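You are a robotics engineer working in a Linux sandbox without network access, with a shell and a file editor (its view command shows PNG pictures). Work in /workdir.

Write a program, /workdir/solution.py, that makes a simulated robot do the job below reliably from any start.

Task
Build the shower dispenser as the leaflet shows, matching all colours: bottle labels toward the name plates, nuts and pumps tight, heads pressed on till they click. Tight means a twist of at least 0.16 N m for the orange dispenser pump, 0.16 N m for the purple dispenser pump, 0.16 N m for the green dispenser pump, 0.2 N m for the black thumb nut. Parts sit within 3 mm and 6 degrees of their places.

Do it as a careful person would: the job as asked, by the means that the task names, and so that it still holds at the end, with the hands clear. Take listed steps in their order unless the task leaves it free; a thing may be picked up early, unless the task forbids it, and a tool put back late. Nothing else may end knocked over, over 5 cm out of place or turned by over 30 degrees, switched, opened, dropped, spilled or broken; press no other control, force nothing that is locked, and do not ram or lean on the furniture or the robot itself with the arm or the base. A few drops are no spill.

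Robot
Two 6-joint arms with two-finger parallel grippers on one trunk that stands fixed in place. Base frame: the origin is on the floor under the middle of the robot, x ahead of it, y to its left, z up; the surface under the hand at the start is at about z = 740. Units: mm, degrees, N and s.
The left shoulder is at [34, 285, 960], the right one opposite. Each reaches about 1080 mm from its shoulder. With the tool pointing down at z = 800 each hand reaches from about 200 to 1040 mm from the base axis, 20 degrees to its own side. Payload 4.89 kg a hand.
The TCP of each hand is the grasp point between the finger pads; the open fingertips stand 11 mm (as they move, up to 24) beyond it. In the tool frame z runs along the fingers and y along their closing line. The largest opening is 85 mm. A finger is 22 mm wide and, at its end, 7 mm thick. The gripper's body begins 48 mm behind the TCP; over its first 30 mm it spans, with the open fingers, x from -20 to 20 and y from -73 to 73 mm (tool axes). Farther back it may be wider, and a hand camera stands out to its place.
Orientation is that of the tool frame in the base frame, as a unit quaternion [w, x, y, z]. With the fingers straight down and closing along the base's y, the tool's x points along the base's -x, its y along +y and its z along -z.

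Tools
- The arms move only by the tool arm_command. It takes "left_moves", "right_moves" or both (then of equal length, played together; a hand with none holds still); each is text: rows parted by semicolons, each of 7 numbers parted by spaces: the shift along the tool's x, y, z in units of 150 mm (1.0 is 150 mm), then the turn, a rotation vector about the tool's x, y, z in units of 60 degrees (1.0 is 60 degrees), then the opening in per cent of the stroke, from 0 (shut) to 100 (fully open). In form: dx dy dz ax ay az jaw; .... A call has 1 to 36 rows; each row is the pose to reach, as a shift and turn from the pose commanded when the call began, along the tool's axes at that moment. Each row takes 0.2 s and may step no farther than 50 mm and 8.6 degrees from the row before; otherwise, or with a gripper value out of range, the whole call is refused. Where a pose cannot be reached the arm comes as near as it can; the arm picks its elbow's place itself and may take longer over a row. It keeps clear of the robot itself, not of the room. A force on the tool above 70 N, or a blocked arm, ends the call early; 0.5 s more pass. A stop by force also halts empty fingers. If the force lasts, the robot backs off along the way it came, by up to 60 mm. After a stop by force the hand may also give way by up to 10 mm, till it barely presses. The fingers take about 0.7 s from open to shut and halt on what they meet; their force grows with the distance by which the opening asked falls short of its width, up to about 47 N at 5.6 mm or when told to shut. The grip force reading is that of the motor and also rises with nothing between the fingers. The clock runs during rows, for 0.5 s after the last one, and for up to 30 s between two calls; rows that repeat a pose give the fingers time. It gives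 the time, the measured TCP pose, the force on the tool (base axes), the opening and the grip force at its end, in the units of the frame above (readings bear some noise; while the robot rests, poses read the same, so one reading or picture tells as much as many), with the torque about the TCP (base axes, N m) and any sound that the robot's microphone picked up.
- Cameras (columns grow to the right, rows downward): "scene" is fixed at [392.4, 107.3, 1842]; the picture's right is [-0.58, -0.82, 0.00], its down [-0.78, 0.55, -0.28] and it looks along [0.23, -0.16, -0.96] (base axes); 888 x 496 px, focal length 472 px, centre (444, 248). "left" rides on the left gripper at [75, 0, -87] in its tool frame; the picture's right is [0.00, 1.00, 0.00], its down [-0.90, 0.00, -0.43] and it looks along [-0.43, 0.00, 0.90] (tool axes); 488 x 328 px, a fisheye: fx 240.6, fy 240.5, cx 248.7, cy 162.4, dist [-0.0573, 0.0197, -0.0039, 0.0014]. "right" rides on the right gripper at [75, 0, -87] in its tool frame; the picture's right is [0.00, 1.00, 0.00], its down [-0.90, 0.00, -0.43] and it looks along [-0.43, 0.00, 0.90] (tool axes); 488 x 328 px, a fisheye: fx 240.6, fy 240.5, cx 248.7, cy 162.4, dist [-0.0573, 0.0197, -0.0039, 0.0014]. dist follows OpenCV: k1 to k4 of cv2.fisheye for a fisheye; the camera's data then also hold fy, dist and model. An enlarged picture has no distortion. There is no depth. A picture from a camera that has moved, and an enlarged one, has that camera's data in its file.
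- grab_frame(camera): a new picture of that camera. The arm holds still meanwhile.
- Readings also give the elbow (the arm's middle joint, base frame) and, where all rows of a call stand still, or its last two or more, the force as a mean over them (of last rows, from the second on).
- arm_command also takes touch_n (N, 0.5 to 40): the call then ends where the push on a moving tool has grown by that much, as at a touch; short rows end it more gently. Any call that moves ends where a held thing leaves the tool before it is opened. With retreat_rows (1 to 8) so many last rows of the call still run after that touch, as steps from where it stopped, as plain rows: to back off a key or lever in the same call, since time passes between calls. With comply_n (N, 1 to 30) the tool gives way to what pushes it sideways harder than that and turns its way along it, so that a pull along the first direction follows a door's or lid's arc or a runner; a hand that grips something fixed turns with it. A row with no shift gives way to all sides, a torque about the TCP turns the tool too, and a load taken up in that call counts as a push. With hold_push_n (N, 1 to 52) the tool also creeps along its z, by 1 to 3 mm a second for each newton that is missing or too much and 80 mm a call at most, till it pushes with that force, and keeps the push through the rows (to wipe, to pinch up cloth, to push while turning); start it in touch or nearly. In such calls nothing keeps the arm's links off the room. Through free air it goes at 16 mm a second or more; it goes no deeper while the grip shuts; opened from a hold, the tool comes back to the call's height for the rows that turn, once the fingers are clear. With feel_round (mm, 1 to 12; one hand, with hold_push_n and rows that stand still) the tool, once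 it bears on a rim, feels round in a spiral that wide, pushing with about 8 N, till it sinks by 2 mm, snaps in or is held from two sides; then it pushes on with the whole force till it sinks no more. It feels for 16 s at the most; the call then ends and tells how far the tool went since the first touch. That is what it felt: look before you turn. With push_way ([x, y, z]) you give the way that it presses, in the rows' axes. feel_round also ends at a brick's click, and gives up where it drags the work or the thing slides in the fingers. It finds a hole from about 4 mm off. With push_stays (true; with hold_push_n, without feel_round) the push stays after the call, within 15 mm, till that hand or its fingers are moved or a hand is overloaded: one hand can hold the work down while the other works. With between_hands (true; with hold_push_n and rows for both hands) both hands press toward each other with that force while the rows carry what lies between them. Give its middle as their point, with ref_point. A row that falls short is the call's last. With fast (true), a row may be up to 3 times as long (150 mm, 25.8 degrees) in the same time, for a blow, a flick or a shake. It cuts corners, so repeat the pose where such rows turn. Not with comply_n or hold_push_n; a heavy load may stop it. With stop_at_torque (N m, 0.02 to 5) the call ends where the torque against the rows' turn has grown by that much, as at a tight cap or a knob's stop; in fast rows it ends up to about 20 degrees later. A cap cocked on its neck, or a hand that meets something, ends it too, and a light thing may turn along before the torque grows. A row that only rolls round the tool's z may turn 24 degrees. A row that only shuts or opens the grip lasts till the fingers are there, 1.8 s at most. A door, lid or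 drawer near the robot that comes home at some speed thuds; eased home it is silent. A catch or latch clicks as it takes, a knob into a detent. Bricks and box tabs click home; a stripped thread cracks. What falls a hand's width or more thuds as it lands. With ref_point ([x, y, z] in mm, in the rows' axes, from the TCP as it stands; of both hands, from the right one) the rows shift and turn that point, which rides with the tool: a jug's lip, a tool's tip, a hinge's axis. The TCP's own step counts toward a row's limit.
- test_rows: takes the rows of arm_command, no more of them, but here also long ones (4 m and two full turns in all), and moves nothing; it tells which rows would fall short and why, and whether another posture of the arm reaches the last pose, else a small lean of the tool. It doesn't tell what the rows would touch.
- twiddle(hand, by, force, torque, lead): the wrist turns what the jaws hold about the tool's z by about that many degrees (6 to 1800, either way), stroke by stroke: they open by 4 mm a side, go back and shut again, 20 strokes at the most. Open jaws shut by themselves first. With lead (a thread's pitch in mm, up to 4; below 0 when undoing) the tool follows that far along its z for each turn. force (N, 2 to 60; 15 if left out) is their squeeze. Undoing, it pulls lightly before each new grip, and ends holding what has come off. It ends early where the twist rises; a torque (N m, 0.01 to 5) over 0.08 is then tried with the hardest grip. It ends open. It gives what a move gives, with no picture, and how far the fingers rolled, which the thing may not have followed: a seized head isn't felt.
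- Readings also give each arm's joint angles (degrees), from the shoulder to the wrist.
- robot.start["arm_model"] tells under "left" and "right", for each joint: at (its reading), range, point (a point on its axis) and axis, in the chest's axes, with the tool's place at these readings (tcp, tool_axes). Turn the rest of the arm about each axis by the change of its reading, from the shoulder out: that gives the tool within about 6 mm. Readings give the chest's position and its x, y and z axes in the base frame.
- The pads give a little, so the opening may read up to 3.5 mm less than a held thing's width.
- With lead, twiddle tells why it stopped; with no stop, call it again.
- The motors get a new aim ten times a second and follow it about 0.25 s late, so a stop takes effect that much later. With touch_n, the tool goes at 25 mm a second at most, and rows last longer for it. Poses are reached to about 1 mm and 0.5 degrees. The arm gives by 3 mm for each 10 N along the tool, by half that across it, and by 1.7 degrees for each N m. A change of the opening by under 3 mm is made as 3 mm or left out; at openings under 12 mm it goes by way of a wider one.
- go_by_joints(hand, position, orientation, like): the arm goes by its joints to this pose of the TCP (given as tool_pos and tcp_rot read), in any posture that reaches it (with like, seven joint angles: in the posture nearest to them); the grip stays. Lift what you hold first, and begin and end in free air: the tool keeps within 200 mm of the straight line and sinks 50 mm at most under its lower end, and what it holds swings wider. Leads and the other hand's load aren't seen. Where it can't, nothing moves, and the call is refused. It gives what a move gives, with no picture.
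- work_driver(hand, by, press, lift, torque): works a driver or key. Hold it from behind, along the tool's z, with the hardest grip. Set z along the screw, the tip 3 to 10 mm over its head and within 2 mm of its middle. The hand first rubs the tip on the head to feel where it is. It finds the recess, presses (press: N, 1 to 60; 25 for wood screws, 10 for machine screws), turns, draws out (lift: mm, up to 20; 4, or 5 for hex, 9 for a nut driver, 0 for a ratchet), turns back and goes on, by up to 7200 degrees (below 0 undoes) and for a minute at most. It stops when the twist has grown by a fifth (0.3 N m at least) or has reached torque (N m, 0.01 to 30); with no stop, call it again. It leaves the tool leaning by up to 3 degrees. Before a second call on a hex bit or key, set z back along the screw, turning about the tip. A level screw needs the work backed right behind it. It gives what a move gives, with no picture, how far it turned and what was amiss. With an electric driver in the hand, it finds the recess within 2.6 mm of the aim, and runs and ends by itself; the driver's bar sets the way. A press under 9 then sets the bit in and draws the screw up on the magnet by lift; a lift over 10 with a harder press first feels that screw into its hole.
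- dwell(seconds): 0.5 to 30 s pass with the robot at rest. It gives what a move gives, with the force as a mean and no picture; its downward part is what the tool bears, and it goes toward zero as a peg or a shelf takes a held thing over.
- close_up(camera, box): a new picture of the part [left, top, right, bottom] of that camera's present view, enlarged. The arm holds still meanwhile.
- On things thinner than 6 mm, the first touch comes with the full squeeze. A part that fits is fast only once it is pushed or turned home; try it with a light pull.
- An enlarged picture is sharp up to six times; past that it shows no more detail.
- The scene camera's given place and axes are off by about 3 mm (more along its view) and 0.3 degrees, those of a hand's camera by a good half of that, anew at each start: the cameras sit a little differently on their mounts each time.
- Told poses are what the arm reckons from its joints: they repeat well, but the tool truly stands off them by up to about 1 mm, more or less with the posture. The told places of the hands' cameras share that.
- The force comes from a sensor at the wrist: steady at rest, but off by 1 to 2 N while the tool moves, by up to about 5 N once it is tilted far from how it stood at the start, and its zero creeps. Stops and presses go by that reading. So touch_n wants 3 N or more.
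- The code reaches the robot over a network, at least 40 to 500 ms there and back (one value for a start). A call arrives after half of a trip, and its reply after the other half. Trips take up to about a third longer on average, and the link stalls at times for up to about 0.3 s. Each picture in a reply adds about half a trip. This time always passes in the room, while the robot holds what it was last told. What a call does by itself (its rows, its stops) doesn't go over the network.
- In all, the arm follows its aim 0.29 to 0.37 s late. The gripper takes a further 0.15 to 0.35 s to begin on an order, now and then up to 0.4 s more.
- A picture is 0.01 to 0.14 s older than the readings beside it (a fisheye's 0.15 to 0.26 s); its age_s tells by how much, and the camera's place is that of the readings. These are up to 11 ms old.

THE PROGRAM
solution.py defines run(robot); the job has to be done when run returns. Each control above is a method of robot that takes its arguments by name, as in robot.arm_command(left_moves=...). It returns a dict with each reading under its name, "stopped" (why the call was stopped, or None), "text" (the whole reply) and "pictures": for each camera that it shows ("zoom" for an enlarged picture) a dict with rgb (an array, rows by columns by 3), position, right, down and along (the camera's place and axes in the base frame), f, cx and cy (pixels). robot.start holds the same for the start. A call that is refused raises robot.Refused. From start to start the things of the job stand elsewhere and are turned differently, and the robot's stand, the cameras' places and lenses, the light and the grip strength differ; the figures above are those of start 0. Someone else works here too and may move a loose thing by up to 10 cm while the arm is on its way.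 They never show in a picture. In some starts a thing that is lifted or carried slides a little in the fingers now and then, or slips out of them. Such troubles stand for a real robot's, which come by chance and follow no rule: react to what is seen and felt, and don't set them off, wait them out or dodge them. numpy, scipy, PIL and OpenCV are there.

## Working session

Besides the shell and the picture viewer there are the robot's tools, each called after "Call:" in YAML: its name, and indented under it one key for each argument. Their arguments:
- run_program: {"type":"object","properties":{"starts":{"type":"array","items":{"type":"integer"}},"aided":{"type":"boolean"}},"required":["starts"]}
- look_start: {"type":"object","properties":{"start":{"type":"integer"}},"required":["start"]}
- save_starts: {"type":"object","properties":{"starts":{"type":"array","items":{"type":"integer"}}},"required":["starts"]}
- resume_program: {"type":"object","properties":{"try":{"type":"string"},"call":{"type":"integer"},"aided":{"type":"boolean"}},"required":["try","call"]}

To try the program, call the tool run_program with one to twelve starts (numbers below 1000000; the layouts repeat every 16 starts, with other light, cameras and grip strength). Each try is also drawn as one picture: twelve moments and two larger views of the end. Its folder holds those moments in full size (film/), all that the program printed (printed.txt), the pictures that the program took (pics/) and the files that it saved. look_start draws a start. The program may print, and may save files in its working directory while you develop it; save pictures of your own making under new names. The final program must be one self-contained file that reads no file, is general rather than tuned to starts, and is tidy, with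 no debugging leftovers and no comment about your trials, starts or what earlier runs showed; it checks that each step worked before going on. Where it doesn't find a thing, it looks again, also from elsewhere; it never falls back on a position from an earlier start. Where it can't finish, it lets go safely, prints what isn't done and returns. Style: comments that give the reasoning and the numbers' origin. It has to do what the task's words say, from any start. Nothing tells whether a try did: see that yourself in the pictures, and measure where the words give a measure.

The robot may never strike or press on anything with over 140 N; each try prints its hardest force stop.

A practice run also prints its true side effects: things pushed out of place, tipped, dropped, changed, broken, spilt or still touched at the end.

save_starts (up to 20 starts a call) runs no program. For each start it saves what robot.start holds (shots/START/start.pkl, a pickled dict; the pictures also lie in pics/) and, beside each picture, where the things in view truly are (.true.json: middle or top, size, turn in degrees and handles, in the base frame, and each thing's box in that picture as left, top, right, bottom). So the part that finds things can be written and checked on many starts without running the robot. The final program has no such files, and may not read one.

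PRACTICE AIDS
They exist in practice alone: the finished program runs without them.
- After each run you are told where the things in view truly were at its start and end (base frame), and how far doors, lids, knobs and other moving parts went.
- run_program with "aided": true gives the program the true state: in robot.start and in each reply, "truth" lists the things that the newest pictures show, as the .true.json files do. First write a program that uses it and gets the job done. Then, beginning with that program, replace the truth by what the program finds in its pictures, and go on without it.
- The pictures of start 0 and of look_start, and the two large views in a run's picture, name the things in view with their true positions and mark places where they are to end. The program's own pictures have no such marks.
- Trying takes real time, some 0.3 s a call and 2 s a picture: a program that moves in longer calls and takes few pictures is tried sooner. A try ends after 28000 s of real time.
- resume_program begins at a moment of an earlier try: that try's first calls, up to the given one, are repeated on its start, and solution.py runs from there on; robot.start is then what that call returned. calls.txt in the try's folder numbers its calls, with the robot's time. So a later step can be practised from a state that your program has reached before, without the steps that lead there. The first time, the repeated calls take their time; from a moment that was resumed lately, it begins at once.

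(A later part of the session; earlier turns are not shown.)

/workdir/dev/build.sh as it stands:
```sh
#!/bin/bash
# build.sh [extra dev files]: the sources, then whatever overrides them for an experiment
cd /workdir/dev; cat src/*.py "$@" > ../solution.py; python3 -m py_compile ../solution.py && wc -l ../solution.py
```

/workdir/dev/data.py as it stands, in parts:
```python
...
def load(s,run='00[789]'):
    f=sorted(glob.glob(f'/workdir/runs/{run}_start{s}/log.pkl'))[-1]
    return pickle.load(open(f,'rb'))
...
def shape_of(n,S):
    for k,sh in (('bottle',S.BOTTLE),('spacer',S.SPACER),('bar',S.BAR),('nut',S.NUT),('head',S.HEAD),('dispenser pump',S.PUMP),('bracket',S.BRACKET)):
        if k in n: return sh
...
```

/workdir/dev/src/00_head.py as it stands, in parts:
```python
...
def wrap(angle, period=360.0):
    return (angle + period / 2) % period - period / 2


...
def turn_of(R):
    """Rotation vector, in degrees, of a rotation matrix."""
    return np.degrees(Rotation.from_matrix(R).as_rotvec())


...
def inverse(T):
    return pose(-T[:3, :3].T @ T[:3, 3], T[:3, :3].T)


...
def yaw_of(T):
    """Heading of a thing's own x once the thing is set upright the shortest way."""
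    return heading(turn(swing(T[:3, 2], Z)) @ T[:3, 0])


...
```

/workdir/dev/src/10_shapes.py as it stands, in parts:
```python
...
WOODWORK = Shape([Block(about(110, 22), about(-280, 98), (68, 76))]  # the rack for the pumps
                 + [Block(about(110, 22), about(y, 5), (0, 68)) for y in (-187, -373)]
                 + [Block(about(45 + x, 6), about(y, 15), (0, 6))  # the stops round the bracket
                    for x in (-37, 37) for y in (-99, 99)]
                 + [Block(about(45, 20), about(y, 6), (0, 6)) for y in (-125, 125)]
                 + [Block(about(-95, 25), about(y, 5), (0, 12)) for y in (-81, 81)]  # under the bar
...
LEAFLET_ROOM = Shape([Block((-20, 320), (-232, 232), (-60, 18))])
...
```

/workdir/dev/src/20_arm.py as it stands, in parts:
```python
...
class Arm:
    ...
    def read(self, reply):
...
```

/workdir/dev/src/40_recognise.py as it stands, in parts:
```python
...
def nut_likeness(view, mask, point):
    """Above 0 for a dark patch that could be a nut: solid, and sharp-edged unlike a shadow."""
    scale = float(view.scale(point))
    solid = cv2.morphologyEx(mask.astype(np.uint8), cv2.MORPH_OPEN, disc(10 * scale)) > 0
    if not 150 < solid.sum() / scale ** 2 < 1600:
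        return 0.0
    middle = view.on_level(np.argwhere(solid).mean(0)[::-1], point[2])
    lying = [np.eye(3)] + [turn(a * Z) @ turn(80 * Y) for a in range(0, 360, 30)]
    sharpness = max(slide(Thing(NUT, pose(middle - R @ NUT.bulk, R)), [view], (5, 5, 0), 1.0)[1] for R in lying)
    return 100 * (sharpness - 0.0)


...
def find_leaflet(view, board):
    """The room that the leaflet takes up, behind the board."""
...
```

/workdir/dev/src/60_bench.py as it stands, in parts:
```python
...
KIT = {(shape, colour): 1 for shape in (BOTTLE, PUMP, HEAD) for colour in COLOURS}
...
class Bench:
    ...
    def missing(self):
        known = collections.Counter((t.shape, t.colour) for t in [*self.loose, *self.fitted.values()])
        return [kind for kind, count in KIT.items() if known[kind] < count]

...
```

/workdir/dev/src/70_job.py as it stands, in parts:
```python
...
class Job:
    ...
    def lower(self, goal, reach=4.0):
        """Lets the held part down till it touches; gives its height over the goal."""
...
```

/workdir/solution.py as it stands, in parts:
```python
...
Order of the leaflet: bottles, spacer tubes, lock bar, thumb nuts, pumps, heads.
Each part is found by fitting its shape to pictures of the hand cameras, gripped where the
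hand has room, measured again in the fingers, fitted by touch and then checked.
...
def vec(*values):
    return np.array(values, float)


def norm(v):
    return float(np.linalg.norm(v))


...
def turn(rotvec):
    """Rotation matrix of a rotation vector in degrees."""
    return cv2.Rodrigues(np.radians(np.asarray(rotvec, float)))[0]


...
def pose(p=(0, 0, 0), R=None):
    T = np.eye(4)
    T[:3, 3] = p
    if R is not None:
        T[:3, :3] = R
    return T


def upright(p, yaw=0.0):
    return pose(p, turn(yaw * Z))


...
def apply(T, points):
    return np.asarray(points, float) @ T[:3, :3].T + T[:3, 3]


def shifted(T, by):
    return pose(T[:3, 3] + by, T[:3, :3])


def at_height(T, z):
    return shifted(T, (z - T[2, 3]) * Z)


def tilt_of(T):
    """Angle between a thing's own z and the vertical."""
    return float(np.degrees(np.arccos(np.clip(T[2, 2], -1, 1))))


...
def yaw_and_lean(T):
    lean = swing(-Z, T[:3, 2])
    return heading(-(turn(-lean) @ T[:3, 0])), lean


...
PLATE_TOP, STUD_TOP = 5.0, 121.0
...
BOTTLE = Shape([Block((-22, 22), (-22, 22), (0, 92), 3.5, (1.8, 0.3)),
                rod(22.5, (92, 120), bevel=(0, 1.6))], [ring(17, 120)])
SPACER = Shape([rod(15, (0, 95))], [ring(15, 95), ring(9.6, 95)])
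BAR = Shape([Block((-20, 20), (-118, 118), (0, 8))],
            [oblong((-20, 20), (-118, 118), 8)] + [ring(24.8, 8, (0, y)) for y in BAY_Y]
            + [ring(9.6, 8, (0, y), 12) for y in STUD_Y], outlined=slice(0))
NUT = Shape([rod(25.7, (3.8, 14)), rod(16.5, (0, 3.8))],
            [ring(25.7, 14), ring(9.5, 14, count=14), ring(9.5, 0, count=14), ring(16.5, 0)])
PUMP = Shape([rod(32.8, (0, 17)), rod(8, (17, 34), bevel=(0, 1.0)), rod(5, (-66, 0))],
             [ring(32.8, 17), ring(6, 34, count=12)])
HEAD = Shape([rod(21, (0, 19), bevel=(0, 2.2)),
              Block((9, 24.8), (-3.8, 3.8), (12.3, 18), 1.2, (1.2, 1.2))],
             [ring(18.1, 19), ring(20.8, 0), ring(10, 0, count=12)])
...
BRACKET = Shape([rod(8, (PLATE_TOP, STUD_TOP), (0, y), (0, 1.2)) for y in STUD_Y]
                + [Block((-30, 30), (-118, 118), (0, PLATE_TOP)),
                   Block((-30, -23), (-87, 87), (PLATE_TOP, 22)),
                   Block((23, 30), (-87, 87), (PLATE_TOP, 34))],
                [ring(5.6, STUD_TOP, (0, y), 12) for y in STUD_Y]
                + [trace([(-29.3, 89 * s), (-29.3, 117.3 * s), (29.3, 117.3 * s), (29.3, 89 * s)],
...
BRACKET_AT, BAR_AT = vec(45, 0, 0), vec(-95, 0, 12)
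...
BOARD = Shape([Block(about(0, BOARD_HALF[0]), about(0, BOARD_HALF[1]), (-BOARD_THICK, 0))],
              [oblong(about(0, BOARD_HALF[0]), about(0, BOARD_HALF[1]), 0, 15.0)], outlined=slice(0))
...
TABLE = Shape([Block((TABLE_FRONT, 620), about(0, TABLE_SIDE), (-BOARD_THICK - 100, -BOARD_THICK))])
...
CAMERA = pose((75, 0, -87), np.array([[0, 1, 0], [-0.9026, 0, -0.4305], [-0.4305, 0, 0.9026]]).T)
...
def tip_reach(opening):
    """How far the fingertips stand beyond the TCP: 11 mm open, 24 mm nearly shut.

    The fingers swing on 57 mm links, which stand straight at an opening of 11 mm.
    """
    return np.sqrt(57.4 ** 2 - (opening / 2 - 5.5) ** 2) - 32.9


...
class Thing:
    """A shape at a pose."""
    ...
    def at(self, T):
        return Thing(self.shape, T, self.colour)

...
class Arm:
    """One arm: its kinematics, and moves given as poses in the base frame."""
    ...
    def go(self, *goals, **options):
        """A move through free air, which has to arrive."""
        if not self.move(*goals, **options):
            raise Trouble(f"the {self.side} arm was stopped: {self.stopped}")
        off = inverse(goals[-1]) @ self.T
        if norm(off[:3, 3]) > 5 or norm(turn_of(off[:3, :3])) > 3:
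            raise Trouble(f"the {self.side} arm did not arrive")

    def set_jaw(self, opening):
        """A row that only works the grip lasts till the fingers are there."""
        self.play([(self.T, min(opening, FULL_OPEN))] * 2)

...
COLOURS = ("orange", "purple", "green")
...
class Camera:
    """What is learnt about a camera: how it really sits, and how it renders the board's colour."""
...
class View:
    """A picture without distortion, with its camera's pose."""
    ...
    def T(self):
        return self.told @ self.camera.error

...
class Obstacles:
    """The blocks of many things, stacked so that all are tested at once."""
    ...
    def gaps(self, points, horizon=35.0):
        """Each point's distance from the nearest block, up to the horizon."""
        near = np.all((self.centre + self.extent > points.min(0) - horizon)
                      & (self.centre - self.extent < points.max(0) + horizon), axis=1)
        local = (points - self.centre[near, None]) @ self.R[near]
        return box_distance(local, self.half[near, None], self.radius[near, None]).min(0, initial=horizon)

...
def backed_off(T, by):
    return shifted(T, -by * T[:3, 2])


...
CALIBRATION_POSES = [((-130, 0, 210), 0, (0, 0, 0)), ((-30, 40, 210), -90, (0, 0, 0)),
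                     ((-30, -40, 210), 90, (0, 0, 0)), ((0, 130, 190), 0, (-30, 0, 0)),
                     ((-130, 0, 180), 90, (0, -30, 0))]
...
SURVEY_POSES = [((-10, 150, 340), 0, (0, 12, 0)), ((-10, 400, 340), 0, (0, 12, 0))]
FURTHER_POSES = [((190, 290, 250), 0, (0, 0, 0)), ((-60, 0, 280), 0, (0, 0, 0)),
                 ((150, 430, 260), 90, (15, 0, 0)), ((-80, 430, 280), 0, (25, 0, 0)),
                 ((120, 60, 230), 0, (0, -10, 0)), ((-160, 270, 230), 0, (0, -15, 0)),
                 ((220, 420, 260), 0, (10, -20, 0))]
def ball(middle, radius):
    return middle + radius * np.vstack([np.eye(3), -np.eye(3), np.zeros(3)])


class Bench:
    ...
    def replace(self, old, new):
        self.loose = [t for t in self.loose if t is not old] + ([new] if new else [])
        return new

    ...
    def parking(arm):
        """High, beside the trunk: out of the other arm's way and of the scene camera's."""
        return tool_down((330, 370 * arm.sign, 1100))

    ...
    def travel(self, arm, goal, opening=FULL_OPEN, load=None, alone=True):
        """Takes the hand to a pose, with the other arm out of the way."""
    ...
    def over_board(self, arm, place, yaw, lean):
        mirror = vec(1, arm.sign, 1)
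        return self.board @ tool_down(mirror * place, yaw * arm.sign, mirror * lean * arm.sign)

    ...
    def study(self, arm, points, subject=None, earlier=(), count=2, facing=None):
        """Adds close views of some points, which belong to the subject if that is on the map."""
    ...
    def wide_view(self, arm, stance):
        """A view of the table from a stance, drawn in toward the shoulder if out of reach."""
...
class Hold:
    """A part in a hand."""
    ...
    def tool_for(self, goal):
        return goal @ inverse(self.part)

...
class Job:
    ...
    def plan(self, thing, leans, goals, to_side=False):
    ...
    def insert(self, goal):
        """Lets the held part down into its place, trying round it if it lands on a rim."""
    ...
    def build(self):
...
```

```bash
cd /workdir/dev; sed -i 's/return 100 \* (sharpness - 0.0)/return 100 * (sharpness - 0.40)/' src/40_recognise.py; ./build.sh
cat > dry.py <<'EOF'
"""Kinematic dry run of the planner on the true layouts."""
import sys,json,pickle,time,traceback,numpy as np
sys.path.insert(0,'/workdir')
import solution as S
from solution import *
from data import shape_of
TR=json.load(open('/workdir/dev/truth0.json'))
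class R:
    class Refused(Exception): pass
def things(s,seed=0):
    rng=np.random.default_rng(seed); out=[]
    for t in TR[str(s)]:
        n=t['name']; sh=shape_of(n,S); c=vec(*t['centre'])
        if 'board' in n: B=upright((*c[:2],749)); continue
        if sh is BRACKET: continue
        col=n.split()[0] if n.split()[0] in COLOURS+('black',) else None
        yaw=t['yaw']-90
        if sh is BAR: yaw=0
        Rm=turn(yaw*Z)
        if t['tilt']>2:
            if sh is BOTTLE: Rm=turn((90 if c[1]>300 else rng.uniform(0,360))*Z)@turn(90*Y)@turn(90*rng.integers(4)*Z) if s in(3,6) else turn(rng.uniform(0,360)*Z)@turn(90*Y)@turn(90*rng.integers(4)*Z)
            else: Rm=turn(rng.uniform(0,360)*Z)@turn(t['tilt']*Y)@turn((rng.uniform(0,360) if t['tilt']<80 else 90)*Z)
        p=sh.points; th=Thing(sh,pose(c-Rm@((p.min(0)+p.max(0))/2),Rm),col)
        if t['tilt']>2:
            g=Obstacles([Thing(BOARD,B0(s)),Thing(TABLE,B0(s))]).gaps(th.points).min()
            th=th.at(shifted(th.T,-g*Z))
        out.append(th)
    return B,out
def B0(s): return upright((*[t for t in TR[str(s)] if 'board' in t['name']][0]['centre'][:2],749))
clock=[0]
def play(self,rows,**o):
    clock[0]+=len(rows)*.2+1
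    self.T,self.jaw=rows[-1][0].copy(),rows[-1][1]; self.width=self.jaw if self.jaw>0 else W[0]; self.stopped=None; return True
W=[0]
class V:
    def __init__(s,a): s.eye=(a.T@CAMERA)[:3,3]
    def behind(s,t): return s
Arm.play=play; Arm.look=lambda self,p:V(self)
def measure(self,arm,thing): self.study(arm,thing.points,thing); return thing
Bench.measure=measure
def pick(self,plan,listed):
    bench,(arm,thing,grip,opening,_)=self.bench,plan
    bench.travel(arm,backed_off(thing.T@grip.G,grip.back),opening); arm.go(thing.T@grip.G); bench.replace(listed,None); W[0]=grip.width; arm.set_jaw(0)
    self.hold=Hold(arm,thing,grip)
    a=yaw_and_lean(arm.T); b=yaw_and_lean(plan.goal@grip.G)
    if VERB or norm(a[1])>1 or norm(b[1])>1: print('     ',thing.colour,NAME[thing.shape],arm.side,'w',grip.width,'open',opening,'tip',np.round(apply(grip.G,tip_reach(grip.width)*Z),1),'yaw/lean %.0f %.0f -> %.0f %.0f'%(a[0],norm(a[1]),b[0],norm(b[1])),'tilt %.0f->%.0f'%(tilt_of(thing.T),tilt_of(plan.goal)))
NAME={BOTTLE:'bottle',SPACER:'spacer',BAR:'bar',NUT:'nut',PUMP:'pump',HEAD:'head'}
Job.pick=pick; Hold.watch=lambda self:None
def seat(self,arm,step):
    bench=self.bench; mate=bench.fitted.get(step.mate,bench.bracket); whole=step.shape in(BOTTLE,BAR)
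    top=apply(bench.bracket.T,(*step.seat[:2,3],max(STUD_TOP,step.seat[2,3])-2))
    bench.study(arm,mate.points if whole else ball(top,8),mate); return bench.bracket.T@step.seat
Job.measure_seat=seat
Job.insert=lambda self,goal:self.hold.arm.go(self.hold.tool_for(goal))
Job.lower=lambda self,goal,reach=0:self.hold.arm.go(self.hold.tool_for(goal))
Job.tighten=lambda s,a,st:None; Job.press=lambda s,a:True
def verify(self,arm,step): w=self.bench.fitted[step.name]; self.bench.study(arm,w.points,w)
Job.verify=verify
VERB=len(sys.argv)>2
for s in map(int,sys.argv[1].split(',')):
    r=R(); r.start=pickle.load(open(f'/workdir/shots/{s}/start.pkl','rb')); clock[0]=0; t0=time.time()
    job=Job(r); b=job.bench; B,L=things(s)
    def bearings():
        b.board=B; b.bracket=Thing(BRACKET,B@pose(BRACKET_AT)); b.colours=COLOURS
        b.leaflet=find_leaflet(View(r.start['pictures']['scene'],Camera()),B)
        for arm in b.arms: arm.go(at_height(arm.T,max(arm.T[2,3],1040)),b.parking(arm))
        for arm in b.arms:
            for st in CALIBRATION_POSES: b.travel(arm,b.over_board(arm,*st))
    def survey(w=()):
        for arm in b.arms:
            for st in SURVEY_POSES+FURTHER_POSES: b.wide_view(arm,st)
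        if not b.loose: b.loose=L
    b.take_bearings=bearings; b.survey=survey
    print('start',s,B[:2,3])
    try: job.build()
    except Exception: traceback.print_exc(limit=-3)
    print('   done',len(job.done),'clock %.0f cpu %.0f'%(clock[0],time.time()-t0),flush=True)
EOF
timeout 500 python3 dry.py 0 v
```

```text
1781 ../solution.py
start 0 [635. -90.]
      orange bottle left w 44 open 60 tip [ 0.  0. 63.] yaw/lean 67 0 -> -90 0 tilt 0->0
      purple bottle left w 44 open 60 tip [ 0.  0. 63.] yaw/lean -48 0 -> 90 0 tilt 0->0
      green bottle left w 44 open 60 tip [ 0.  0. 63.] yaw/lean -111 0 -> -90 0 tilt 0->0
      None spacer left w 15 open 31 tip [ 0.  0. 69.] yaw/lean -15 0 -> -75 0 tilt 0->0
      None spacer right w 15 open 31 tip [ 0.  0. 69.] yaw/lean 45 0 -> 75 0 tilt 0->0
      None bar right w 40 open 56 tip [0. 0. 1.] yaw/lean 90 0 -> 90 0 tilt 0->0
      black nut left w 26 open 42 tip [-0.8  5.9  4.5] yaw/lean -116 55 -> -22 0 tilt 55->0
      black nut right w 26 open 42 tip [0. 0. 3.] yaw/lean -16 0 -> -0 0 tilt 0->0
      orange pump right w 33 open 49 tip [0.  0.  3.5] yaw/lean 15 0 -> 45 0 tilt 0->0
      purple pump right w 33 open 49 tip [0.  0.  3.5] yaw/lean -15 0 -> 15 0 tilt 0->0
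      green pump right w 33 open 49 tip [0.  0.  3.5] yaw/lean 15 0 -> 45 0 tilt 0->0
      orange head right w 21 open 37 tip [0.  0.  3.5] yaw/lean -45 0 -> -15 0 tilt 0->0
snap True
purple head: it is not to be found
      green head right w 21 open 37 tip [0.  0.  3.5] yaw/lean -5 0 -> -0 0 tilt 0->0
snap True
purple head: it is not to be found
purple head: it is not to be found
purple head: it is not to be found
purple head: it is not to be found
purple head: it is not to be found
purple head: it is not to be found
purple head: it is not to be found
purple head: it is not to be found
purple head: it is not to be found
purple head: it is not to be found
purple head: it is not to be found
purple head: it is not to be found
purple head: it is not to be found
purple head: it is not to be found
purple head: it is not to be found
   done 13 clock 1977 cpu 32
```

```bash
cd /workdir/dev; python3 - <<'EOF'
import re
s=open('dry.py').read()
s=s.replace("    return B,out\n","""    for sh,col in KIT:
        if sh is HEAD and not any(t.shape is sh and t.colour==col for t in out): out.append(Thing(sh,upright(B[:3,3]+(178,-270,-9),rng.uniform(0,360)),col)); print('   (added hidden head)')
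    return B,out
""")
open('dry.py','w').write(s)
EOF
(timeout 550 python3 dry.py 0,1,2,3,4,5,6,7 > /tmp/d1.txt 2>&1 &) ; timeout 550 python3 dry.py 8,9,10,11,12,13,14,15 > /tmp/d2.txt 2>&1; sleep 5; cat /tmp/d1.txt /tmp/d2.txt | grep -v snap | uniq -c
```

```text
      1    (added hidden head)
      1 start 0 [635. -90.]
      1       black nut left w 26 open 42 tip [-0.8  5.9  4.5] yaw/lean -116 55 -> -22 0 tilt 55->0
      1    done 14 clock 715 cpu 30
      1 start 1 [635. -40.]
      1       orange head right w 35.3 open 51.3 tip [7.6 2.  7.3] yaw/lean 10 15 -> -105 15 tilt 0->0
      1    done 14 clock 701 cpu 30
      1 Traceback (most recent call last):
      1   File "/workdir/dev/dry.py", line 64, in <module>
      1     job=Job(r); b=job.bench; B,L=things(s)
      1                                  ~~~~~~^^^
      1   File "/workdir/dev/dry.py", line 23, in things
      1     p=sh.points; th=Thing(sh,pose(c-Rm@((p.min(0)+p.max(0))/2),Rm),col)
      1       ^^^^^^^^^
      1 AttributeError: 'NoneType' object has no attribute 'points'
      1 start 8 [585. 110.]
      1       black nut right w 26 open 42 tip [ 0.  -4.3 13.4] yaw/lean 49 30 -> 90 60 tilt 90->0
      1       orange head left w 35.3 open 51.3 tip [6.6 2.  7.3] yaw/lean -10 15 -> -75 15 tilt 0->0
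      1       purple head right w 21 open 37 tip [-7.   0.   6.7] yaw/lean -0 15 -> 180 15 tilt 0->0
      1    done 14 clock 729 cpu 33
      1 start 9 [585. -40.]
      1       purple bottle left w 44 open 60 tip [-13.    0.   70.5] yaw/lean -131 30 -> -0 60 tilt 90->0
      1       purple head right w 21 open 37 tip [-3.   0.   3.5] yaw/lean 21 39 -> 180 0 tilt 39->0
      1    done 14 clock 727 cpu 34
      1 start 10 [735. -40.]
      1       green bottle left w 44 open 60 tip [ 0.   3.9 63.5] yaw/lean -66 15 -> 90 15 tilt 0->0
      1       None spacer left w 15 open 31 tip [-3.8  1.  69.5] yaw/lean -15 15 -> -75 15 tilt 0->0
      1       black nut right w 26 open 42 tip [0.  0.  7.5] yaw/lean -41 17 -> -7 0 tilt 17->0
      1       green head right w 35.3 open 51.3 tip [ 6.3 -2.9  9.8] yaw/lean -74 30 -> -105 30 tilt 0->0
      1    done 14 clock 713 cpu 24
      1 start 11 [635.  10.]
      1    done 14 clock 694 cpu 27
      1 start 12 [735. -40.]
      1       green bottle left w 44 open 60 tip [ 0.   3.9 63.5] yaw/lean 121 15 -> 90 15 tilt 0->0
      1       None spacer left w 15 open 31 tip [-3.8  1.  69.5] yaw/lean -15 15 -> -75 15 tilt 0->0
      1       black nut right w 26 open 42 tip [ 0.2 -0.8  6.1] yaw/lean 21 15 -> 15 15 tilt 0->0
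      1    done 14 clock 746 cpu 23
      1 start 13 [735. -40.]
      1       None spacer left w 15 open 31 tip [-3.8  1.  69.5] yaw/lean -15 15 -> -75 15 tilt 0->0
      1       green head right w 35.3 open 51.3 tip [ 6.3 -2.9 15. ] yaw/lean 49 15 -> 0 0 tilt 90->90
      1       green head right w 35.3 open 51.3 tip [ 6.1 -3.8 12.7] yaw/lean 0 30 -> -75 60 tilt 90->0
     14 green head: no way for the right arm
      1    done 13 clock 754 cpu 23
      1 start 14 [585. -40.]
      1       green bottle left w 22.5 open 38.5 tip [ -6.7  -1.8 105. ] yaw/lean 53 33 -> 45 60 tilt 90->0
      1    done 14 clock 727 cpu 30
      1 start 15 [685.  60.]
      1       black nut left w 26 open 42 tip [0.  0.  7.5] yaw/lean -41 18 -> -7 0 tilt 18->0
      1       orange head right w 35.3 open 51.3 tip [ 7.1 -4.5 10. ] yaw/lean 82 15 -> 90 15 tilt 0->0
      1    done 14 clock 697 cpu 23
```

```bash
cd /workdir; ls runs/008_start5 runs/008_start5/pics | head -20; head -5 runs/008_start5/calls.txt; cat runs/008_start5/pics/005_zoom.json 2>/dev/null | head -30; df -h /workdir /tmp; du -sh runs; python3 -c "
import json
t=json.load(open('dev/truth0.json'))
print({x['name'] for v in t.values() for x in v})"
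```

```text
Filesystem      Size  Used Avail Use% Mounted on
/dev/vda        252G  1.7G   80G   3% /
/dev/vda        252G  1.7G   80G   3% /
243M	runs
{'dispenser lock bar', 'black thumb nut', 'purple dispenser bottle', 'green dispenser pump', 'orange pump head', 'orange dispenser pump', 'purple dispenser pump', 'green pump head', 'dispenser leaflet', 'dispenser bracket', 'dispenser spacer tube', 'green dispenser bottle', 'orange dispenser bottle', 'dispenser parts board', 'purple pump head'}ls: cannot access 'runs/008_start5': No such file or directory
ls: cannot access 'runs/008_start5/pics': No such file or directory
head: cannot open 'runs/008_start5/calls.txt' for reading: No such file or directory
```

```bash
cd /workdir; ls runs; d=$(ls -d runs/*start5|tail -1); ls $d $d/pics | head -20; head -5 $d/calls.txt; cat $d/pics/$(ls $d/pics | grep json | sed -n 5p) | tr -d ' \n' | head -c 600
```

```text
002_start0
003_start0
004_start0
005_start0
006_start0
007_start0
007_start13
007_start5
007_start9
008_start0
008_start13
008_start8
008_start9
runs/007_start5:
calls.txt
film
film.png
log.pkl
pics
printed.txt
solution.py

runs/007_start5/pics:
000_left.json
000_left.png
000_right.json
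000_right.png
000_scene.json
000_scene.png
003_scene.json
003_scene.png
005_zoom.json
005_zoom.png
1 2.2 s arm_command
2 4.5 s arm_command
3 4.7 s grab_frame
4 6.9 s arm_command
5 7.0 s close_up
{"position":[669.0,390.7,1200.3],"right":[0.0011,1.0,-0.0001],"down":[0.9715,-0.001,0.2372],"along":[0.2372,-0.0004,-0.9715],"f":385.3,"cx":244.3,"cy":301.5,"age_s":0.213}
```

```bash
cd /workdir/dev; sed -i "s/        if sh is BRACKET: continue/        if sh is BRACKET or sh is None: continue/" dry.py
cat > spy.py <<'EOF'


# ======================= development only =======================
import pickle, time, traceback, io, os, sys
NAMES={n:globals()[n] for n in 'BOTTLE SPACER BAR NUT PUMP HEAD BRACKET LEAFLET_ROOM WOODWORK BOARD'.split()}
def nm(t): return (t.colour or '')[:3]+'-'+[n for n,s in NAMES.items() if s is t.shape][0].lower()
def shp(n):
    for k,sh in (('bottle',BOTTLE),('spacer',SPACER),('bar',BAR),('nut',NUT),('head',HEAD),('dispenser pump',PUMP),('bracket',BRACKET)):
        if k in n: return sh
class Spy:
    n=0; clock=0; truth=[]; out=None
    def __init__(s,robot):
        s.robot=robot; s.start=robot.start; s.Refused=robot.Refused; s.f=open('replies.pkl','wb'); s.keep('start',{},robot.start,True)
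    def keep(s,name,k,r,full=False):
        Spy.clock=r.get('clock',Spy.clock)
        if r.get('truth'): Spy.truth=r['truth']
        q=dict(r)
        if not full: q['pictures']={c:{a:b for a,b in p.items() if a!='rgb'} for c,p in r.get('pictures',{}).items()}
        pickle.dump((Spy.n,name,k,q),s.f); s.f.flush()
    def __getattr__(s,name):
        def f(**k):
            try: r=getattr(s.robot,name)(**k)
            except s.robot.Refused as e:
                Spy.n+=1; pickle.dump((Spy.n,name,k,str(e)),s.f); note('REFUSED',name,e); raise
            Spy.n+=1; s.keep(name,k,r)
            ex=[l[:150] for l in r['text'].split('\n') if l and not l.startswith(('left_','right_','chest','clock','left j','right j','stopped in row'))]
            if name in('arm_command','twiddle','dwell') and (ex or r['stopped']):
                h=k.get('hand') or ('left' if 'left_moves' in k else 'right')
                note('   .',name[:4],h[0],r[h+'_tool_pos'],'F',r[h+'_ft_force'],'w',r[h+'_gripper_width'],'|'.join(ex))
            return r
        return f
def note(*a):
    if Spy.out is None: Spy.out=open('dev.txt','w')
    print(f'{Spy.n:4d} {Spy.clock:6.0f}',*a,file=Spy.out,flush=True)
def r1(v): return '('+' '.join('%.1f'%x for x in np.ravel(v))+')'
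def vs(t):
    if t is None: return 'None'
    p=t.shape.points; c=apply(t.T,(p.min(0)+p.max(0))/2)
    s=f'{nm(t)} {r1(c)} yaw {yaw_of(t.T):.1f} tilt {tilt_of(t.T):.1f}'
    tr=[x for x in Spy.truth if shp(x['name']) is t.shape and (t.colour is None or t.colour in x['name'])]
    if tr:
        x=min(tr,key=lambda x:norm(c-x['centre'])); per={BOTTLE:360,HEAD:360,BAR:180,BRACKET:180}.get(t.shape)
        s+=f" | err {r1(c-x['centre'])}"+(f" dyaw {wrap(yaw_of(t.T)-x['yaw']+90,per):.1f}" if per else '')+f" ttilt {x['tilt']}"
    return s
def spy(cls,name,after):
    old=getattr(cls,name) if cls else globals()[name]
    def f(*a,**k):
        t0=time.process_time()
        try: r=old(*a,**k)
        except Trouble as e:
            note('  !',name,e); raise
        msg=after(r,*a,**k)
        if msg is not None: note(name,msg,*(['cpu %.1f'%(time.process_time()-t0)] if time.process_time()-t0>2 else []))
        return r
    if cls: setattr(cls,name,f)
    else: globals()[name]=f
class P(pickle.Pickler):
    def persistent_id(s,o):
        if isinstance(o,Spy): return 'robot'
        if isinstance(o,Shape):
            for n,x in NAMES.items():
                if x is o: return n
def load_state(path,robot):
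    class U(pickle.Unpickler):
        def persistent_load(s,i): return robot if i=='robot' else NAMES[i]
        def find_class(s,m,n): return globals()[n] if n in globals() and not m.startswith(('numpy','collections','builtins')) else super().find_class(m,n)
    return U(open(path,'rb')).load()
_support=support
def support(thing,views):
    support.last=_support(thing,views); return support.last
support.last=0
exec(open('/workdir/dev/hooks.py').read()) if False else None
EOF
sed -i '$d' spy.py
cat > hooks.py <<'EOF'
spy(Bench,'calibrate',lambda r,b,a:f'{a.side} level {r:.2f} {vs(b.bracket)} cam {r1(a.camera.error[:3,3])} {r1(turn_of(a.camera.error[:3,:3])*10)}/10 sup {support.last:.2f} {b.colours} tint {r1(a.camera.tint*100)}')
spy(None,'recognise',lambda r,s,c,v,n:f'{vs(r)} sup {support.last:.2f}' if r else f'no {nm(Thing(s,None,c))} at {r1(n)} sup {support.last:.2f}')
spy(Bench,'survey',lambda r,b,*a:f'loose {len(b.loose)} missing {[nm(Thing(s,None,c)) for s,c in b.missing()]}')
spy(Bench,'measure',lambda r,b,a,t:f'{a.side} {vs(r)} sup {support.last:.2f}')
def _pl(r,*a,**k):
    if not r: return 'none'
    x,y=yaw_and_lean(r.thing.T@r.grip.G),yaw_and_lean(r.goal@r.grip.G)
    return f'{r.arm.side} w {r.grip.width} open {r.opening} tip {r1(apply(r.grip.G,tip_reach(r.grip.width)*Z))} yaw/lean {x[0]:.0f} {norm(x[1]):.0f} -> {y[0]:.0f} {norm(y[1]):.0f}'
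spy(Job,'plan',_pl)
spy(Job,'measure_seat',lambda r,j,a,s:f'{r1(r[:3,3])} yaw {yaw_of(r):.1f} vs nominal {r1((r-j.bench.bracket.T@s.seat)[:3,3])} sup {support.last:.2f}')
def _w(r,h,*a):
    d=h.part@h.grip.G
    return f'w {h.arm.width} vs plan {r1((h.part-inverse(h.grip.G))[:3,3])} {r1(turn_of(d[:3,:3]))} sup {support.last:.2f} '+vs(h.thing.at(h.arm.T@h.part))
spy(Hold,'watch',_w)
spy(Job,'lower',lambda r,j,*a,**k:f'{r:.1f} F {r1(j.hold.arm.force)}')
spy(Job,'verify',lambda r,j,a,s:f'{s.name}: {vs(j.bench.fitted.get(s.name))} -> {r if not isinstance(r,Thing) else vs(r)} sup {support.last:.2f}')
for _n in 'pick carry insert tighten press rearrange let_go'.split(): spy(Job,_n,lambda *a,**k:None)
_fit_part=Job.fit_part
def fit_part(self,step):
    note('=====',step.name)
    if not self.hold:
        with open(f'state_{Spy.n}.pkl','wb') as f: P(f).dump(self)
    return _fit_part(self,step)
Job.fit_part=fit_part
_run=run
def run(robot):
    try: _run(Spy(robot))
    except Exception: note(traceback.format_exc()); print(traceback.format_exc(limit=-2))
    print('clock',Spy.clock,'calls',Spy.n)
EOF
sed -i '/self.last = seen, views/d' src/70_job.py
./build.sh spy.py hooks.py
```

```text
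1880 ../solution.py
```

Call:
run_program:
  starts: [1,4,11]
  aided: true

```text
start 1: the program ran to its end; ended at 180 s after 70 calls; force stops 0; side effects: none; picture: runs/009_start1/film.png
truly, at the start (base frame, mm): orange dispenser bottle middle [599.0, 127.0, 809.0], turned 138.0 degrees; purple dispenser bottle middle [506.0, 232.0, 809.0], turned -9.0 degrees; green dispenser bottle middle [553.0, 303.0, 809.0], turned -14.0 degrees; dispenser spacer tube middle [635.0, 270.0, 796.0], turned -90.0 degrees; dispenser spacer tube middle [635.0, 190.0, 796.0], turned -90.0 degrees; dispenser lock bar middle [540.0, -40.0, 765.0], turned -90.0 degrees; orange dispenser pump middle [745.0, -320.0, 809.0], turned -90.0 degrees; orange pump head middle [694.0, -377.0, 758.0], turned 25.0 degrees; purple dispenser pump middle [745.0, -386.0, 809.0], turned -90.0 degrees; purple pump head middle [478.0, -313.0, 758.0], turned -79.0 degrees; green dispenser pump middle [745.0, -254.0, 809.0], turned -90.0 degrees; green pump head middle [744.0, -462.0, 749.0], turned 26.0 degrees; black thumb nut middle [689.0, 310.0, 756.0], turned -21.0 degrees; black thumb nut middle [575.0, -355.0, 756.0], turned 167.0 degrees; dispenser bracket middle [680.0, -40.0, 809.0], turned -90.0 degrees; dispenser parts board middle [635.0, -40.0, 782.0], turned -90.0 degrees
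truly, at the end (base frame, mm): orange dispenser bottle middle [599.0, 127.0, 809.0], turned 138.0 degrees; purple dispenser bottle middle [506.0, 232.0, 809.0], turned -9.0 degrees; green dispenser bottle middle [553.0, 303.0, 809.0], turned -14.0 degrees; dispenser spacer tube middle [635.0, 270.0, 796.0], turned -90.0 degrees; dispenser spacer tube middle [635.0, 190.0, 796.0], turned -90.0 degrees; dispenser lock bar middle [540.0, -40.0, 765.0], turned -90.0 degrees; orange dispenser pump middle [745.0, -320.0, 809.0], turned -90.0 degrees; orange pump head middle [694.0, -377.0, 758.0], turned 25.0 degrees; purple dispenser pump middle [745.0, -386.0, 809.0], turned -90.0 degrees; purple pump head middle [478.0, -313.0, 758.0], turned -79.0 degrees; green dispenser pump middle [745.0, -254.0, 809.0], turned -90.0 degrees; green pump head middle [744.0, -462.0, 749.0], turned 26.0 degrees; black thumb nut middle [689.0, 310.0, 756.0], turned -21.0 degrees; black thumb nut middle [575.0, -355.0, 756.0], turned 167.0 degrees; dispenser bracket middle [680.0, -40.0, 809.0], turned -90.0 degrees; dispenser parts board middle [635.0, -40.0, 782.0], turned -90.0 degrees
Traceback (most recent call last):
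  File "solution.py", line 1763, in build
    self.fit_part(step)
    ~~~~~~~~~~~~~^^^^^^
  File "solution.py", line 1873, in fit_part
    with open(f'state_{Spy.n}.pkl','wb') as f: P(f).dump(self)
                                               ~~~~~~~~~^^^^^^
_pickle.PicklingError: Can't pickle <class '<run_path>.Job'>: import of module '<run_path>' failed

clock 179.1 calls 70

start 4: the program ran to its end; ended at 188 s after 70 calls; force stops 0; side effects: none; picture: runs/009_start4/film.png
truly, at the start (base frame, mm): orange dispenser bottle middle [658.0, 107.0, 809.0], turned -95.0 degrees; purple dispenser bottle middle [640.0, 324.0, 809.0], turned -34.0 degrees; green dispenser bottle middle [798.0, 290.0, 809.0], turned -138.0 degrees; dispenser spacer tube middle [685.0, 270.0, 796.0], turned -90.0 degrees; dispenser spacer tube middle [685.0, 190.0, 796.0], turned -90.0 degrees; dispenser lock bar middle [590.0, -40.0, 765.0], turned -90.0 degrees; orange dispenser pump middle [795.0, -320.0, 809.0], turned -90.0 degrees; orange pump head middle [621.0, -289.0, 758.0], turned -75.0 degrees; purple dispenser pump middle [795.0, -386.0, 809.0], turned -90.0 degrees; purple pump head middle [728.0, -268.0, 758.0], turned 0.0 degrees; green dispenser pump middle [795.0, -254.0, 809.0], turned -90.0 degrees; green pump head middle [739.0, -480.0, 749.0], turned -54.0 degrees; black thumb nut middle [507.0, 71.0, 747.0], turned 69.0 degrees; black thumb nut middle [564.0, -352.0, 756.0], turned -101.0 degrees; dispenser bracket middle [730.0, -40.0, 809.0], turned -90.0 degrees; dispenser parts board middle [685.0, -40.0, 782.0], turned -90.0 degrees
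truly, at the end (base frame, mm): orange dispenser bottle middle [658.0, 107.0, 809.0], turned -95.0 degrees; purple dispenser bottle middle [640.0, 324.0, 809.0], turned -34.0 degrees; green dispenser bottle middle [798.0, 290.0, 809.0], turned -138.0 degrees; dispenser spacer tube middle [685.0, 270.0, 796.0], turned -90.0 degrees; dispenser spacer tube middle [685.0, 190.0, 796.0], turned -90.0 degrees; dispenser lock bar middle [590.0, -40.0, 765.0], turned -90.0 degrees; orange dispenser pump middle [795.0, -320.0, 809.0], turned -90.0 degrees; orange pump head middle [621.0, -289.0, 758.0], turned -75.0 degrees; purple dispenser pump middle [795.0, -386.0, 809.0], turned -90.0 degrees; purple pump head middle [728.0, -268.0, 758.0], turned 0.0 degrees; green dispenser pump middle [795.0, -254.0, 809.0], turned -90.0 degrees; green pump head middle [739.0, -480.0, 749.0], turned -54.0 degrees; black thumb nut middle [507.0, 71.0, 747.0], turned 69.0 degrees; black thumb nut middle [564.0, -352.0, 756.0], turned -101.0 degrees; dispenser parts board middle [685.0, -40.0, 782.0], turned -90.0 degrees; dispenser bracket middle [730.0, -40.0, 809.0], turned -90.0 degrees
Traceback (most recent call last):
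  File "solution.py", line 1763, in build
    self.fit_part(step)
    ~~~~~~~~~~~~~^^^^^^
  File "solution.py", line 1873, in fit_part
    with open(f'state_{Spy.n}.pkl','wb') as f: P(f).dump(self)
                                               ~~~~~~~~~^^^^^^
_pickle.PicklingError: Can't pickle <class '<run_path>.Job'>: import of module '<run_path>' failed

clock 187.2 calls 70

start 11: the program ran to its end; ended at 178 s after 69 calls; force stops 0; side effects: none; picture: runs/009_start11/film.png
truly, at the start (base frame, mm): orange dispenser bottle middle [685.0, 213.0, 809.0], turned 106.0 degrees; purple dispenser bottle middle [693.0, 297.0, 809.0], turned -165.0 degrees; green dispenser bottle middle [548.0, 346.0, 809.0], turned 139.0 degrees; dispenser spacer tube middle [635.0, 320.0, 796.0], turned -90.0 degrees; dispenser spacer tube middle [635.0, 240.0, 796.0], turned -90.0 degrees; dispenser lock bar middle [540.0, 10.0, 765.0], turned -90.0 degrees; orange dispenser pump middle [745.0, -270.0, 809.0], turned -90.0 degrees; orange pump head middle [558.0, -326.0, 758.0], turned -159.0 degrees; purple dispenser pump middle [745.0, -336.0, 809.0], turned -90.0 degrees; purple pump head middle [488.0, -209.0, 758.0], turned 84.0 degrees; green dispenser pump middle [745.0, -204.0, 809.0], turned -90.0 degrees; green pump head middle [717.0, -422.0, 749.0], turned 146.0 degrees; black thumb nut middle [586.0, 269.0, 756.0], turned 33.0 degrees; black thumb nut middle [618.0, -354.0, 756.0], turned -93.0 degrees; dispenser bracket middle [680.0, 10.0, 809.0], turned -90.0 degrees; dispenser parts board middle [635.0, 10.0, 782.0], turned -90.0 degrees
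truly, at the end (base frame, mm): orange dispenser bottle middle [685.0, 213.0, 809.0], turned 106.0 degrees; purple dispenser bottle middle [693.0, 297.0, 809.0], turned -165.0 degrees; green dispenser bottle middle [548.0, 346.0, 809.0], turned 139.0 degrees; dispenser spacer tube middle [635.0, 320.0, 796.0], turned -90.0 degrees; dispenser spacer tube middle [635.0, 240.0, 796.0], turned -90.0 degrees; dispenser lock bar middle [540.0, 10.0, 765.0], turned -90.0 degrees; orange dispenser pump middle [745.0, -270.0, 809.0], turned -90.0 degrees; orange pump head middle [558.0, -326.0, 758.0], turned -159.0 degrees; purple dispenser pump middle [745.0, -336.0, 809.0], turned -90.0 degrees; purple pump head middle [488.0, -209.0, 758.0], turned 84.0 degrees; green dispenser pump middle [745.0, -204.0, 809.0], turned -90.0 degrees; green pump head middle [717.0, -422.0, 749.0], turned 146.0 degrees; black thumb nut middle [586.0, 269.0, 756.0], turned 33.0 degrees; black thumb nut middle [618.0, -354.0, 756.0], turned -93.0 degrees; dispenser bracket middle [680.0, 10.0, 809.0], turned -90.0 degrees; dispenser parts board middle [635.0, 10.0, 782.0], turned -90.0 degrees
Traceback (most recent call last):
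  File "solution.py", line 1763, in build
    self.fit_part(step)
    ~~~~~~~~~~~~~^^^^^^
  File "solution.py", line 1873, in fit_part
    with open(f'state_{Spy.n}.pkl','wb') as f: P(f).dump(self)
                                               ~~~~~~~~~^^^^^^
_pickle.PicklingError: Can't pickle <class '<run_path>.Job'>: import of module '<run_path>' failed

clock 177.2 calls 69
```

```bash
cd /workdir; for s in 1 4 11; do grep -v '^ \|^Trace\|^_\|^$' runs/009_start$s/dev.txt >/dev/null; grep '^ *[0-9]' runs/009_start$s/dev.txt | cut -c1-260; echo; done
cd dev; python3 - <<'EOF'
s=open('spy.py').read()
s=s.replace("        if isinstance(o,Spy): return 'robot'\n","        if isinstance(o,Spy): return 'robot'\n        if isinstance(o,type) and globals().get(o.__name__) is o and o.__module__==Job.__module__: return 'class '+o.__name__\n")
s=s.replace("return robot if i=='robot' else NAMES[i]","return robot if i=='robot' else globals()[i[6:]] if i.startswith('class ') else NAMES[i]")
s=s.replace("        def find_class(s,m,n): return globals()[n] if n in globals() and not m.startswith(('numpy','collections','builtins')) else super().find_class(m,n)\n","")
open('spy.py','w').write(s)
EOF
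./build.sh spy.py hooks.py; cd /tmp; python3 -c "
import runpy,pickle
g=runpy.run_path('/workdir/solution.py')
class R:
    Refused=Exception; start=pickle.load(open('/workdir/shots/0/start.pkl','rb'))
g=g['run'].__globals__
sp=g['Spy'](R()); j=g['Job'](sp); j.bench.loose.append(g['Thing'](g['NUT'],g['pose']()))
with open('/tmp/s.pkl','wb') as f: g['P'](f).dump(j)
k=g['load_state']('/tmp/s.pkl',sp); print(k.bench.loose[0].shape is g['NUT'])
"
```

```text
  14     37 calibrate left level 749.50 -bracket (680.4 -40.2 810.0) yaw 0.1 tilt 0.0 | err (0.4 -0.2 1.0) dyaw 0.1 ttilt 0 cam (-2.7 0.5 2.4) (0.5 2.2 1.8)/10 sup 0.80 ('orange', 'purple', 'green') tint (-11.7 -5.7)
  26     72 calibrate right level 748.42 -bracket (679.7 -40.3 808.9) yaw -0.0 tilt 0.0 | err (-0.3 -0.3 -0.1) dyaw -0.0 ttilt 0 cam (-2.0 1.8 2.9) (-0.5 0.7 2.0)/10 sup 0.79 ('orange', 'purple', 'green') tint (-11.2 -4.3)
  39    101 recognise pur-bottle (506.3 231.9 809.8) yaw 81.3 tilt 0.2 | err (0.3 -0.1 0.8) dyaw -179.7 ttilt 0 sup 0.70
  43    109 recognise gre-bottle (553.5 302.9 809.8) yaw -13.8 tilt 0.2 | err (0.5 -0.1 0.8) dyaw 90.2 ttilt 0 sup 0.70
  47    117 recognise ora-bottle (599.5 126.5 809.8) yaw 48.4 tilt 0.2 | err (0.5 -0.5 0.8) dyaw 0.4 ttilt 0 sup 0.75
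  52    130 recognise pur-head (478.0 -313.7 758.0) yaw -169.0 tilt 0.3 | err (0.0 -0.7 0.0) dyaw -0.0 ttilt 0 sup 0.65
  56    139 recognise ora-head (694.1 -376.7 758.2) yaw -64.9 tilt 0.3 | err (0.1 0.3 0.2) dyaw 0.1 ttilt 0 sup 0.73
  60    149 recognise gre-head (744.0 -462.4 749.1) yaw -63.6 tilt 0.3 | err (0.0 -0.4 0.1) dyaw 0.4 ttilt 0 sup 0.69
  65    163 recognise bla-nut (689.7 309.7 757.0) yaw 150.3 tilt 0.2 | err (0.7 -0.3 1.0) ttilt 0 sup 0.66
  70    179 recognise bla-nut (574.9 -355.2 755.7) yaw 93.2 tilt 0.1 | err (-0.1 -0.2 -0.3) ttilt 0 sup 0.64
  70    179 survey loose 14 missing [] cpu 12.6
  70    179 ===== orange bottle
  70    179 Traceback (most recent call last):

  14     38 calibrate left level 748.71 -bracket (729.5 -39.3 809.2) yaw 0.0 tilt 0.0 | err (-0.5 0.7 0.2) dyaw 0.0 ttilt 0 cam (-1.3 0.2 -0.1) (-1.2 -2.7 -0.4)/10 sup 0.82 ('orange', 'purple', 'green') tint (-12.3 -3.9)
  26     75 calibrate right level 748.93 -bracket (729.6 -40.0 809.4) yaw -0.0 tilt 0.0 | err (-0.4 0.0 0.4) dyaw -0.0 ttilt 0 cam (-1.4 1.3 0.1) (-0.5 -1.2 1.3)/10 sup 0.79 ('orange', 'purple', 'green') tint (-11.9 -5.1)
  39    107 recognise pur-bottle (639.7 324.6 808.9) yaw 56.4 tilt 0.1 | err (-0.3 0.6 -0.1) dyaw -179.6 ttilt 0 sup 0.74
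  43    114 recognise gre-bottle (797.4 290.4 808.9) yaw 41.6 tilt 0.2 | err (-0.6 0.4 -0.1) dyaw -90.4 ttilt 0 sup 0.74
  47    123 recognise ora-bottle (657.5 107.7 809.2) yaw -4.6 tilt 0.1 | err (-0.5 0.7 0.2) dyaw -179.6 ttilt 0 sup 0.73
  52    138 recognise ora-head (621.0 -288.8 758.8) yaw -164.7 tilt 0.1 | err (-0.0 0.2 0.8) dyaw 0.3 ttilt 0 sup 0.71
  56    147 recognise pur-head (727.5 -268.1 758.5) yaw -89.3 tilt 1.6 | err (-0.5 -0.1 0.5) dyaw 0.7 ttilt 0 sup 0.63
  60    156 recognise gre-head (738.3 -479.7 749.4) yaw -143.7 tilt 0.4 | err (-0.7 0.3 0.4) dyaw 0.3 ttilt 0 sup 0.68
  65    171 recognise bla-nut (506.6 71.7 747.1) yaw 42.4 tilt 0.8 | err (-0.4 0.7 0.1) ttilt 0 sup 0.71
  70    187 recognise bla-nut (563.8 -351.9 756.0) yaw 160.1 tilt 0.8 | err (-0.2 0.1 -0.0) ttilt 0 sup 0.64
  70    187 survey loose 14 missing [] cpu 12.2
  70    187 ===== orange bottle
  70    187 Traceback (most recent call last):

  14     37 calibrate left level 749.48 -bracket (680.1 10.0 810.0) yaw -0.0 tilt 0.0 | err (0.1 -0.0 1.0) dyaw -0.0 ttilt 0 cam (-2.6 -0.8 -2.3) (-1.4 0.6 1.5)/10 sup 0.81 ('orange', 'purple', 'green') tint (-10.0 -8.1)
  26     74 calibrate right level 749.45 -bracket (680.2 9.5 809.9) yaw -0.2 tilt 0.0 | err (0.2 -0.5 0.9) dyaw -0.2 ttilt 0 cam (-1.6 -0.3 1.4) (0.2 0.4 1.9)/10 sup 0.80 ('orange', 'purple', 'green') tint (-12.6 -4.6)
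  39    105 recognise gre-bottle (548.1 346.1 809.4) yaw 48.6 tilt 0.1 | err (0.1 0.1 0.4) dyaw -0.4 ttilt 0 sup 0.72
  43    113 recognise ora-bottle (685.4 213.1 809.6) yaw 16.2 tilt 0.0 | err (0.4 0.1 0.6) dyaw 0.2 ttilt 0 sup 0.71
  47    121 recognise pur-bottle (693.2 297.0 809.6) yaw 14.9 tilt 0.1 | err (0.2 0.0 0.6) dyaw -90.1 ttilt 0 sup 0.72
  52    134 recognise pur-head (488.2 -208.5 758.7) yaw -6.6 tilt 0.9 | err (0.2 0.5 0.7) dyaw -0.6 ttilt 0 sup 0.65
  56    144 recognise ora-head (558.8 -326.2 758.9) yaw 110.5 tilt 0.5 | err (0.8 -0.2 0.9) dyaw -0.5 ttilt 0 sup 0.72
  60    153 recognise gre-head (717.2 -422.0 749.9) yaw 55.8 tilt 0.4 | err (0.2 0.0 0.9) dyaw -0.2 ttilt 0 sup 0.69
  64    162 recognise bla-nut (618.5 -354.0 756.6) yaw 4.8 tilt 0.3 | err (0.5 0.0 0.6) ttilt 0 sup 0.65 cpu 2.1
  69    177 recognise bla-nut (586.3 269.2 756.8) yaw -73.8 tilt 0.3 | err (0.3 0.2 0.8) ttilt 0 sup 0.66
  69    177 survey loose 14 missing [] cpu 12.0
  69    177 ===== orange bottle
  69    177 Traceback (most recent call last):

1880 ../solution.py
True
```

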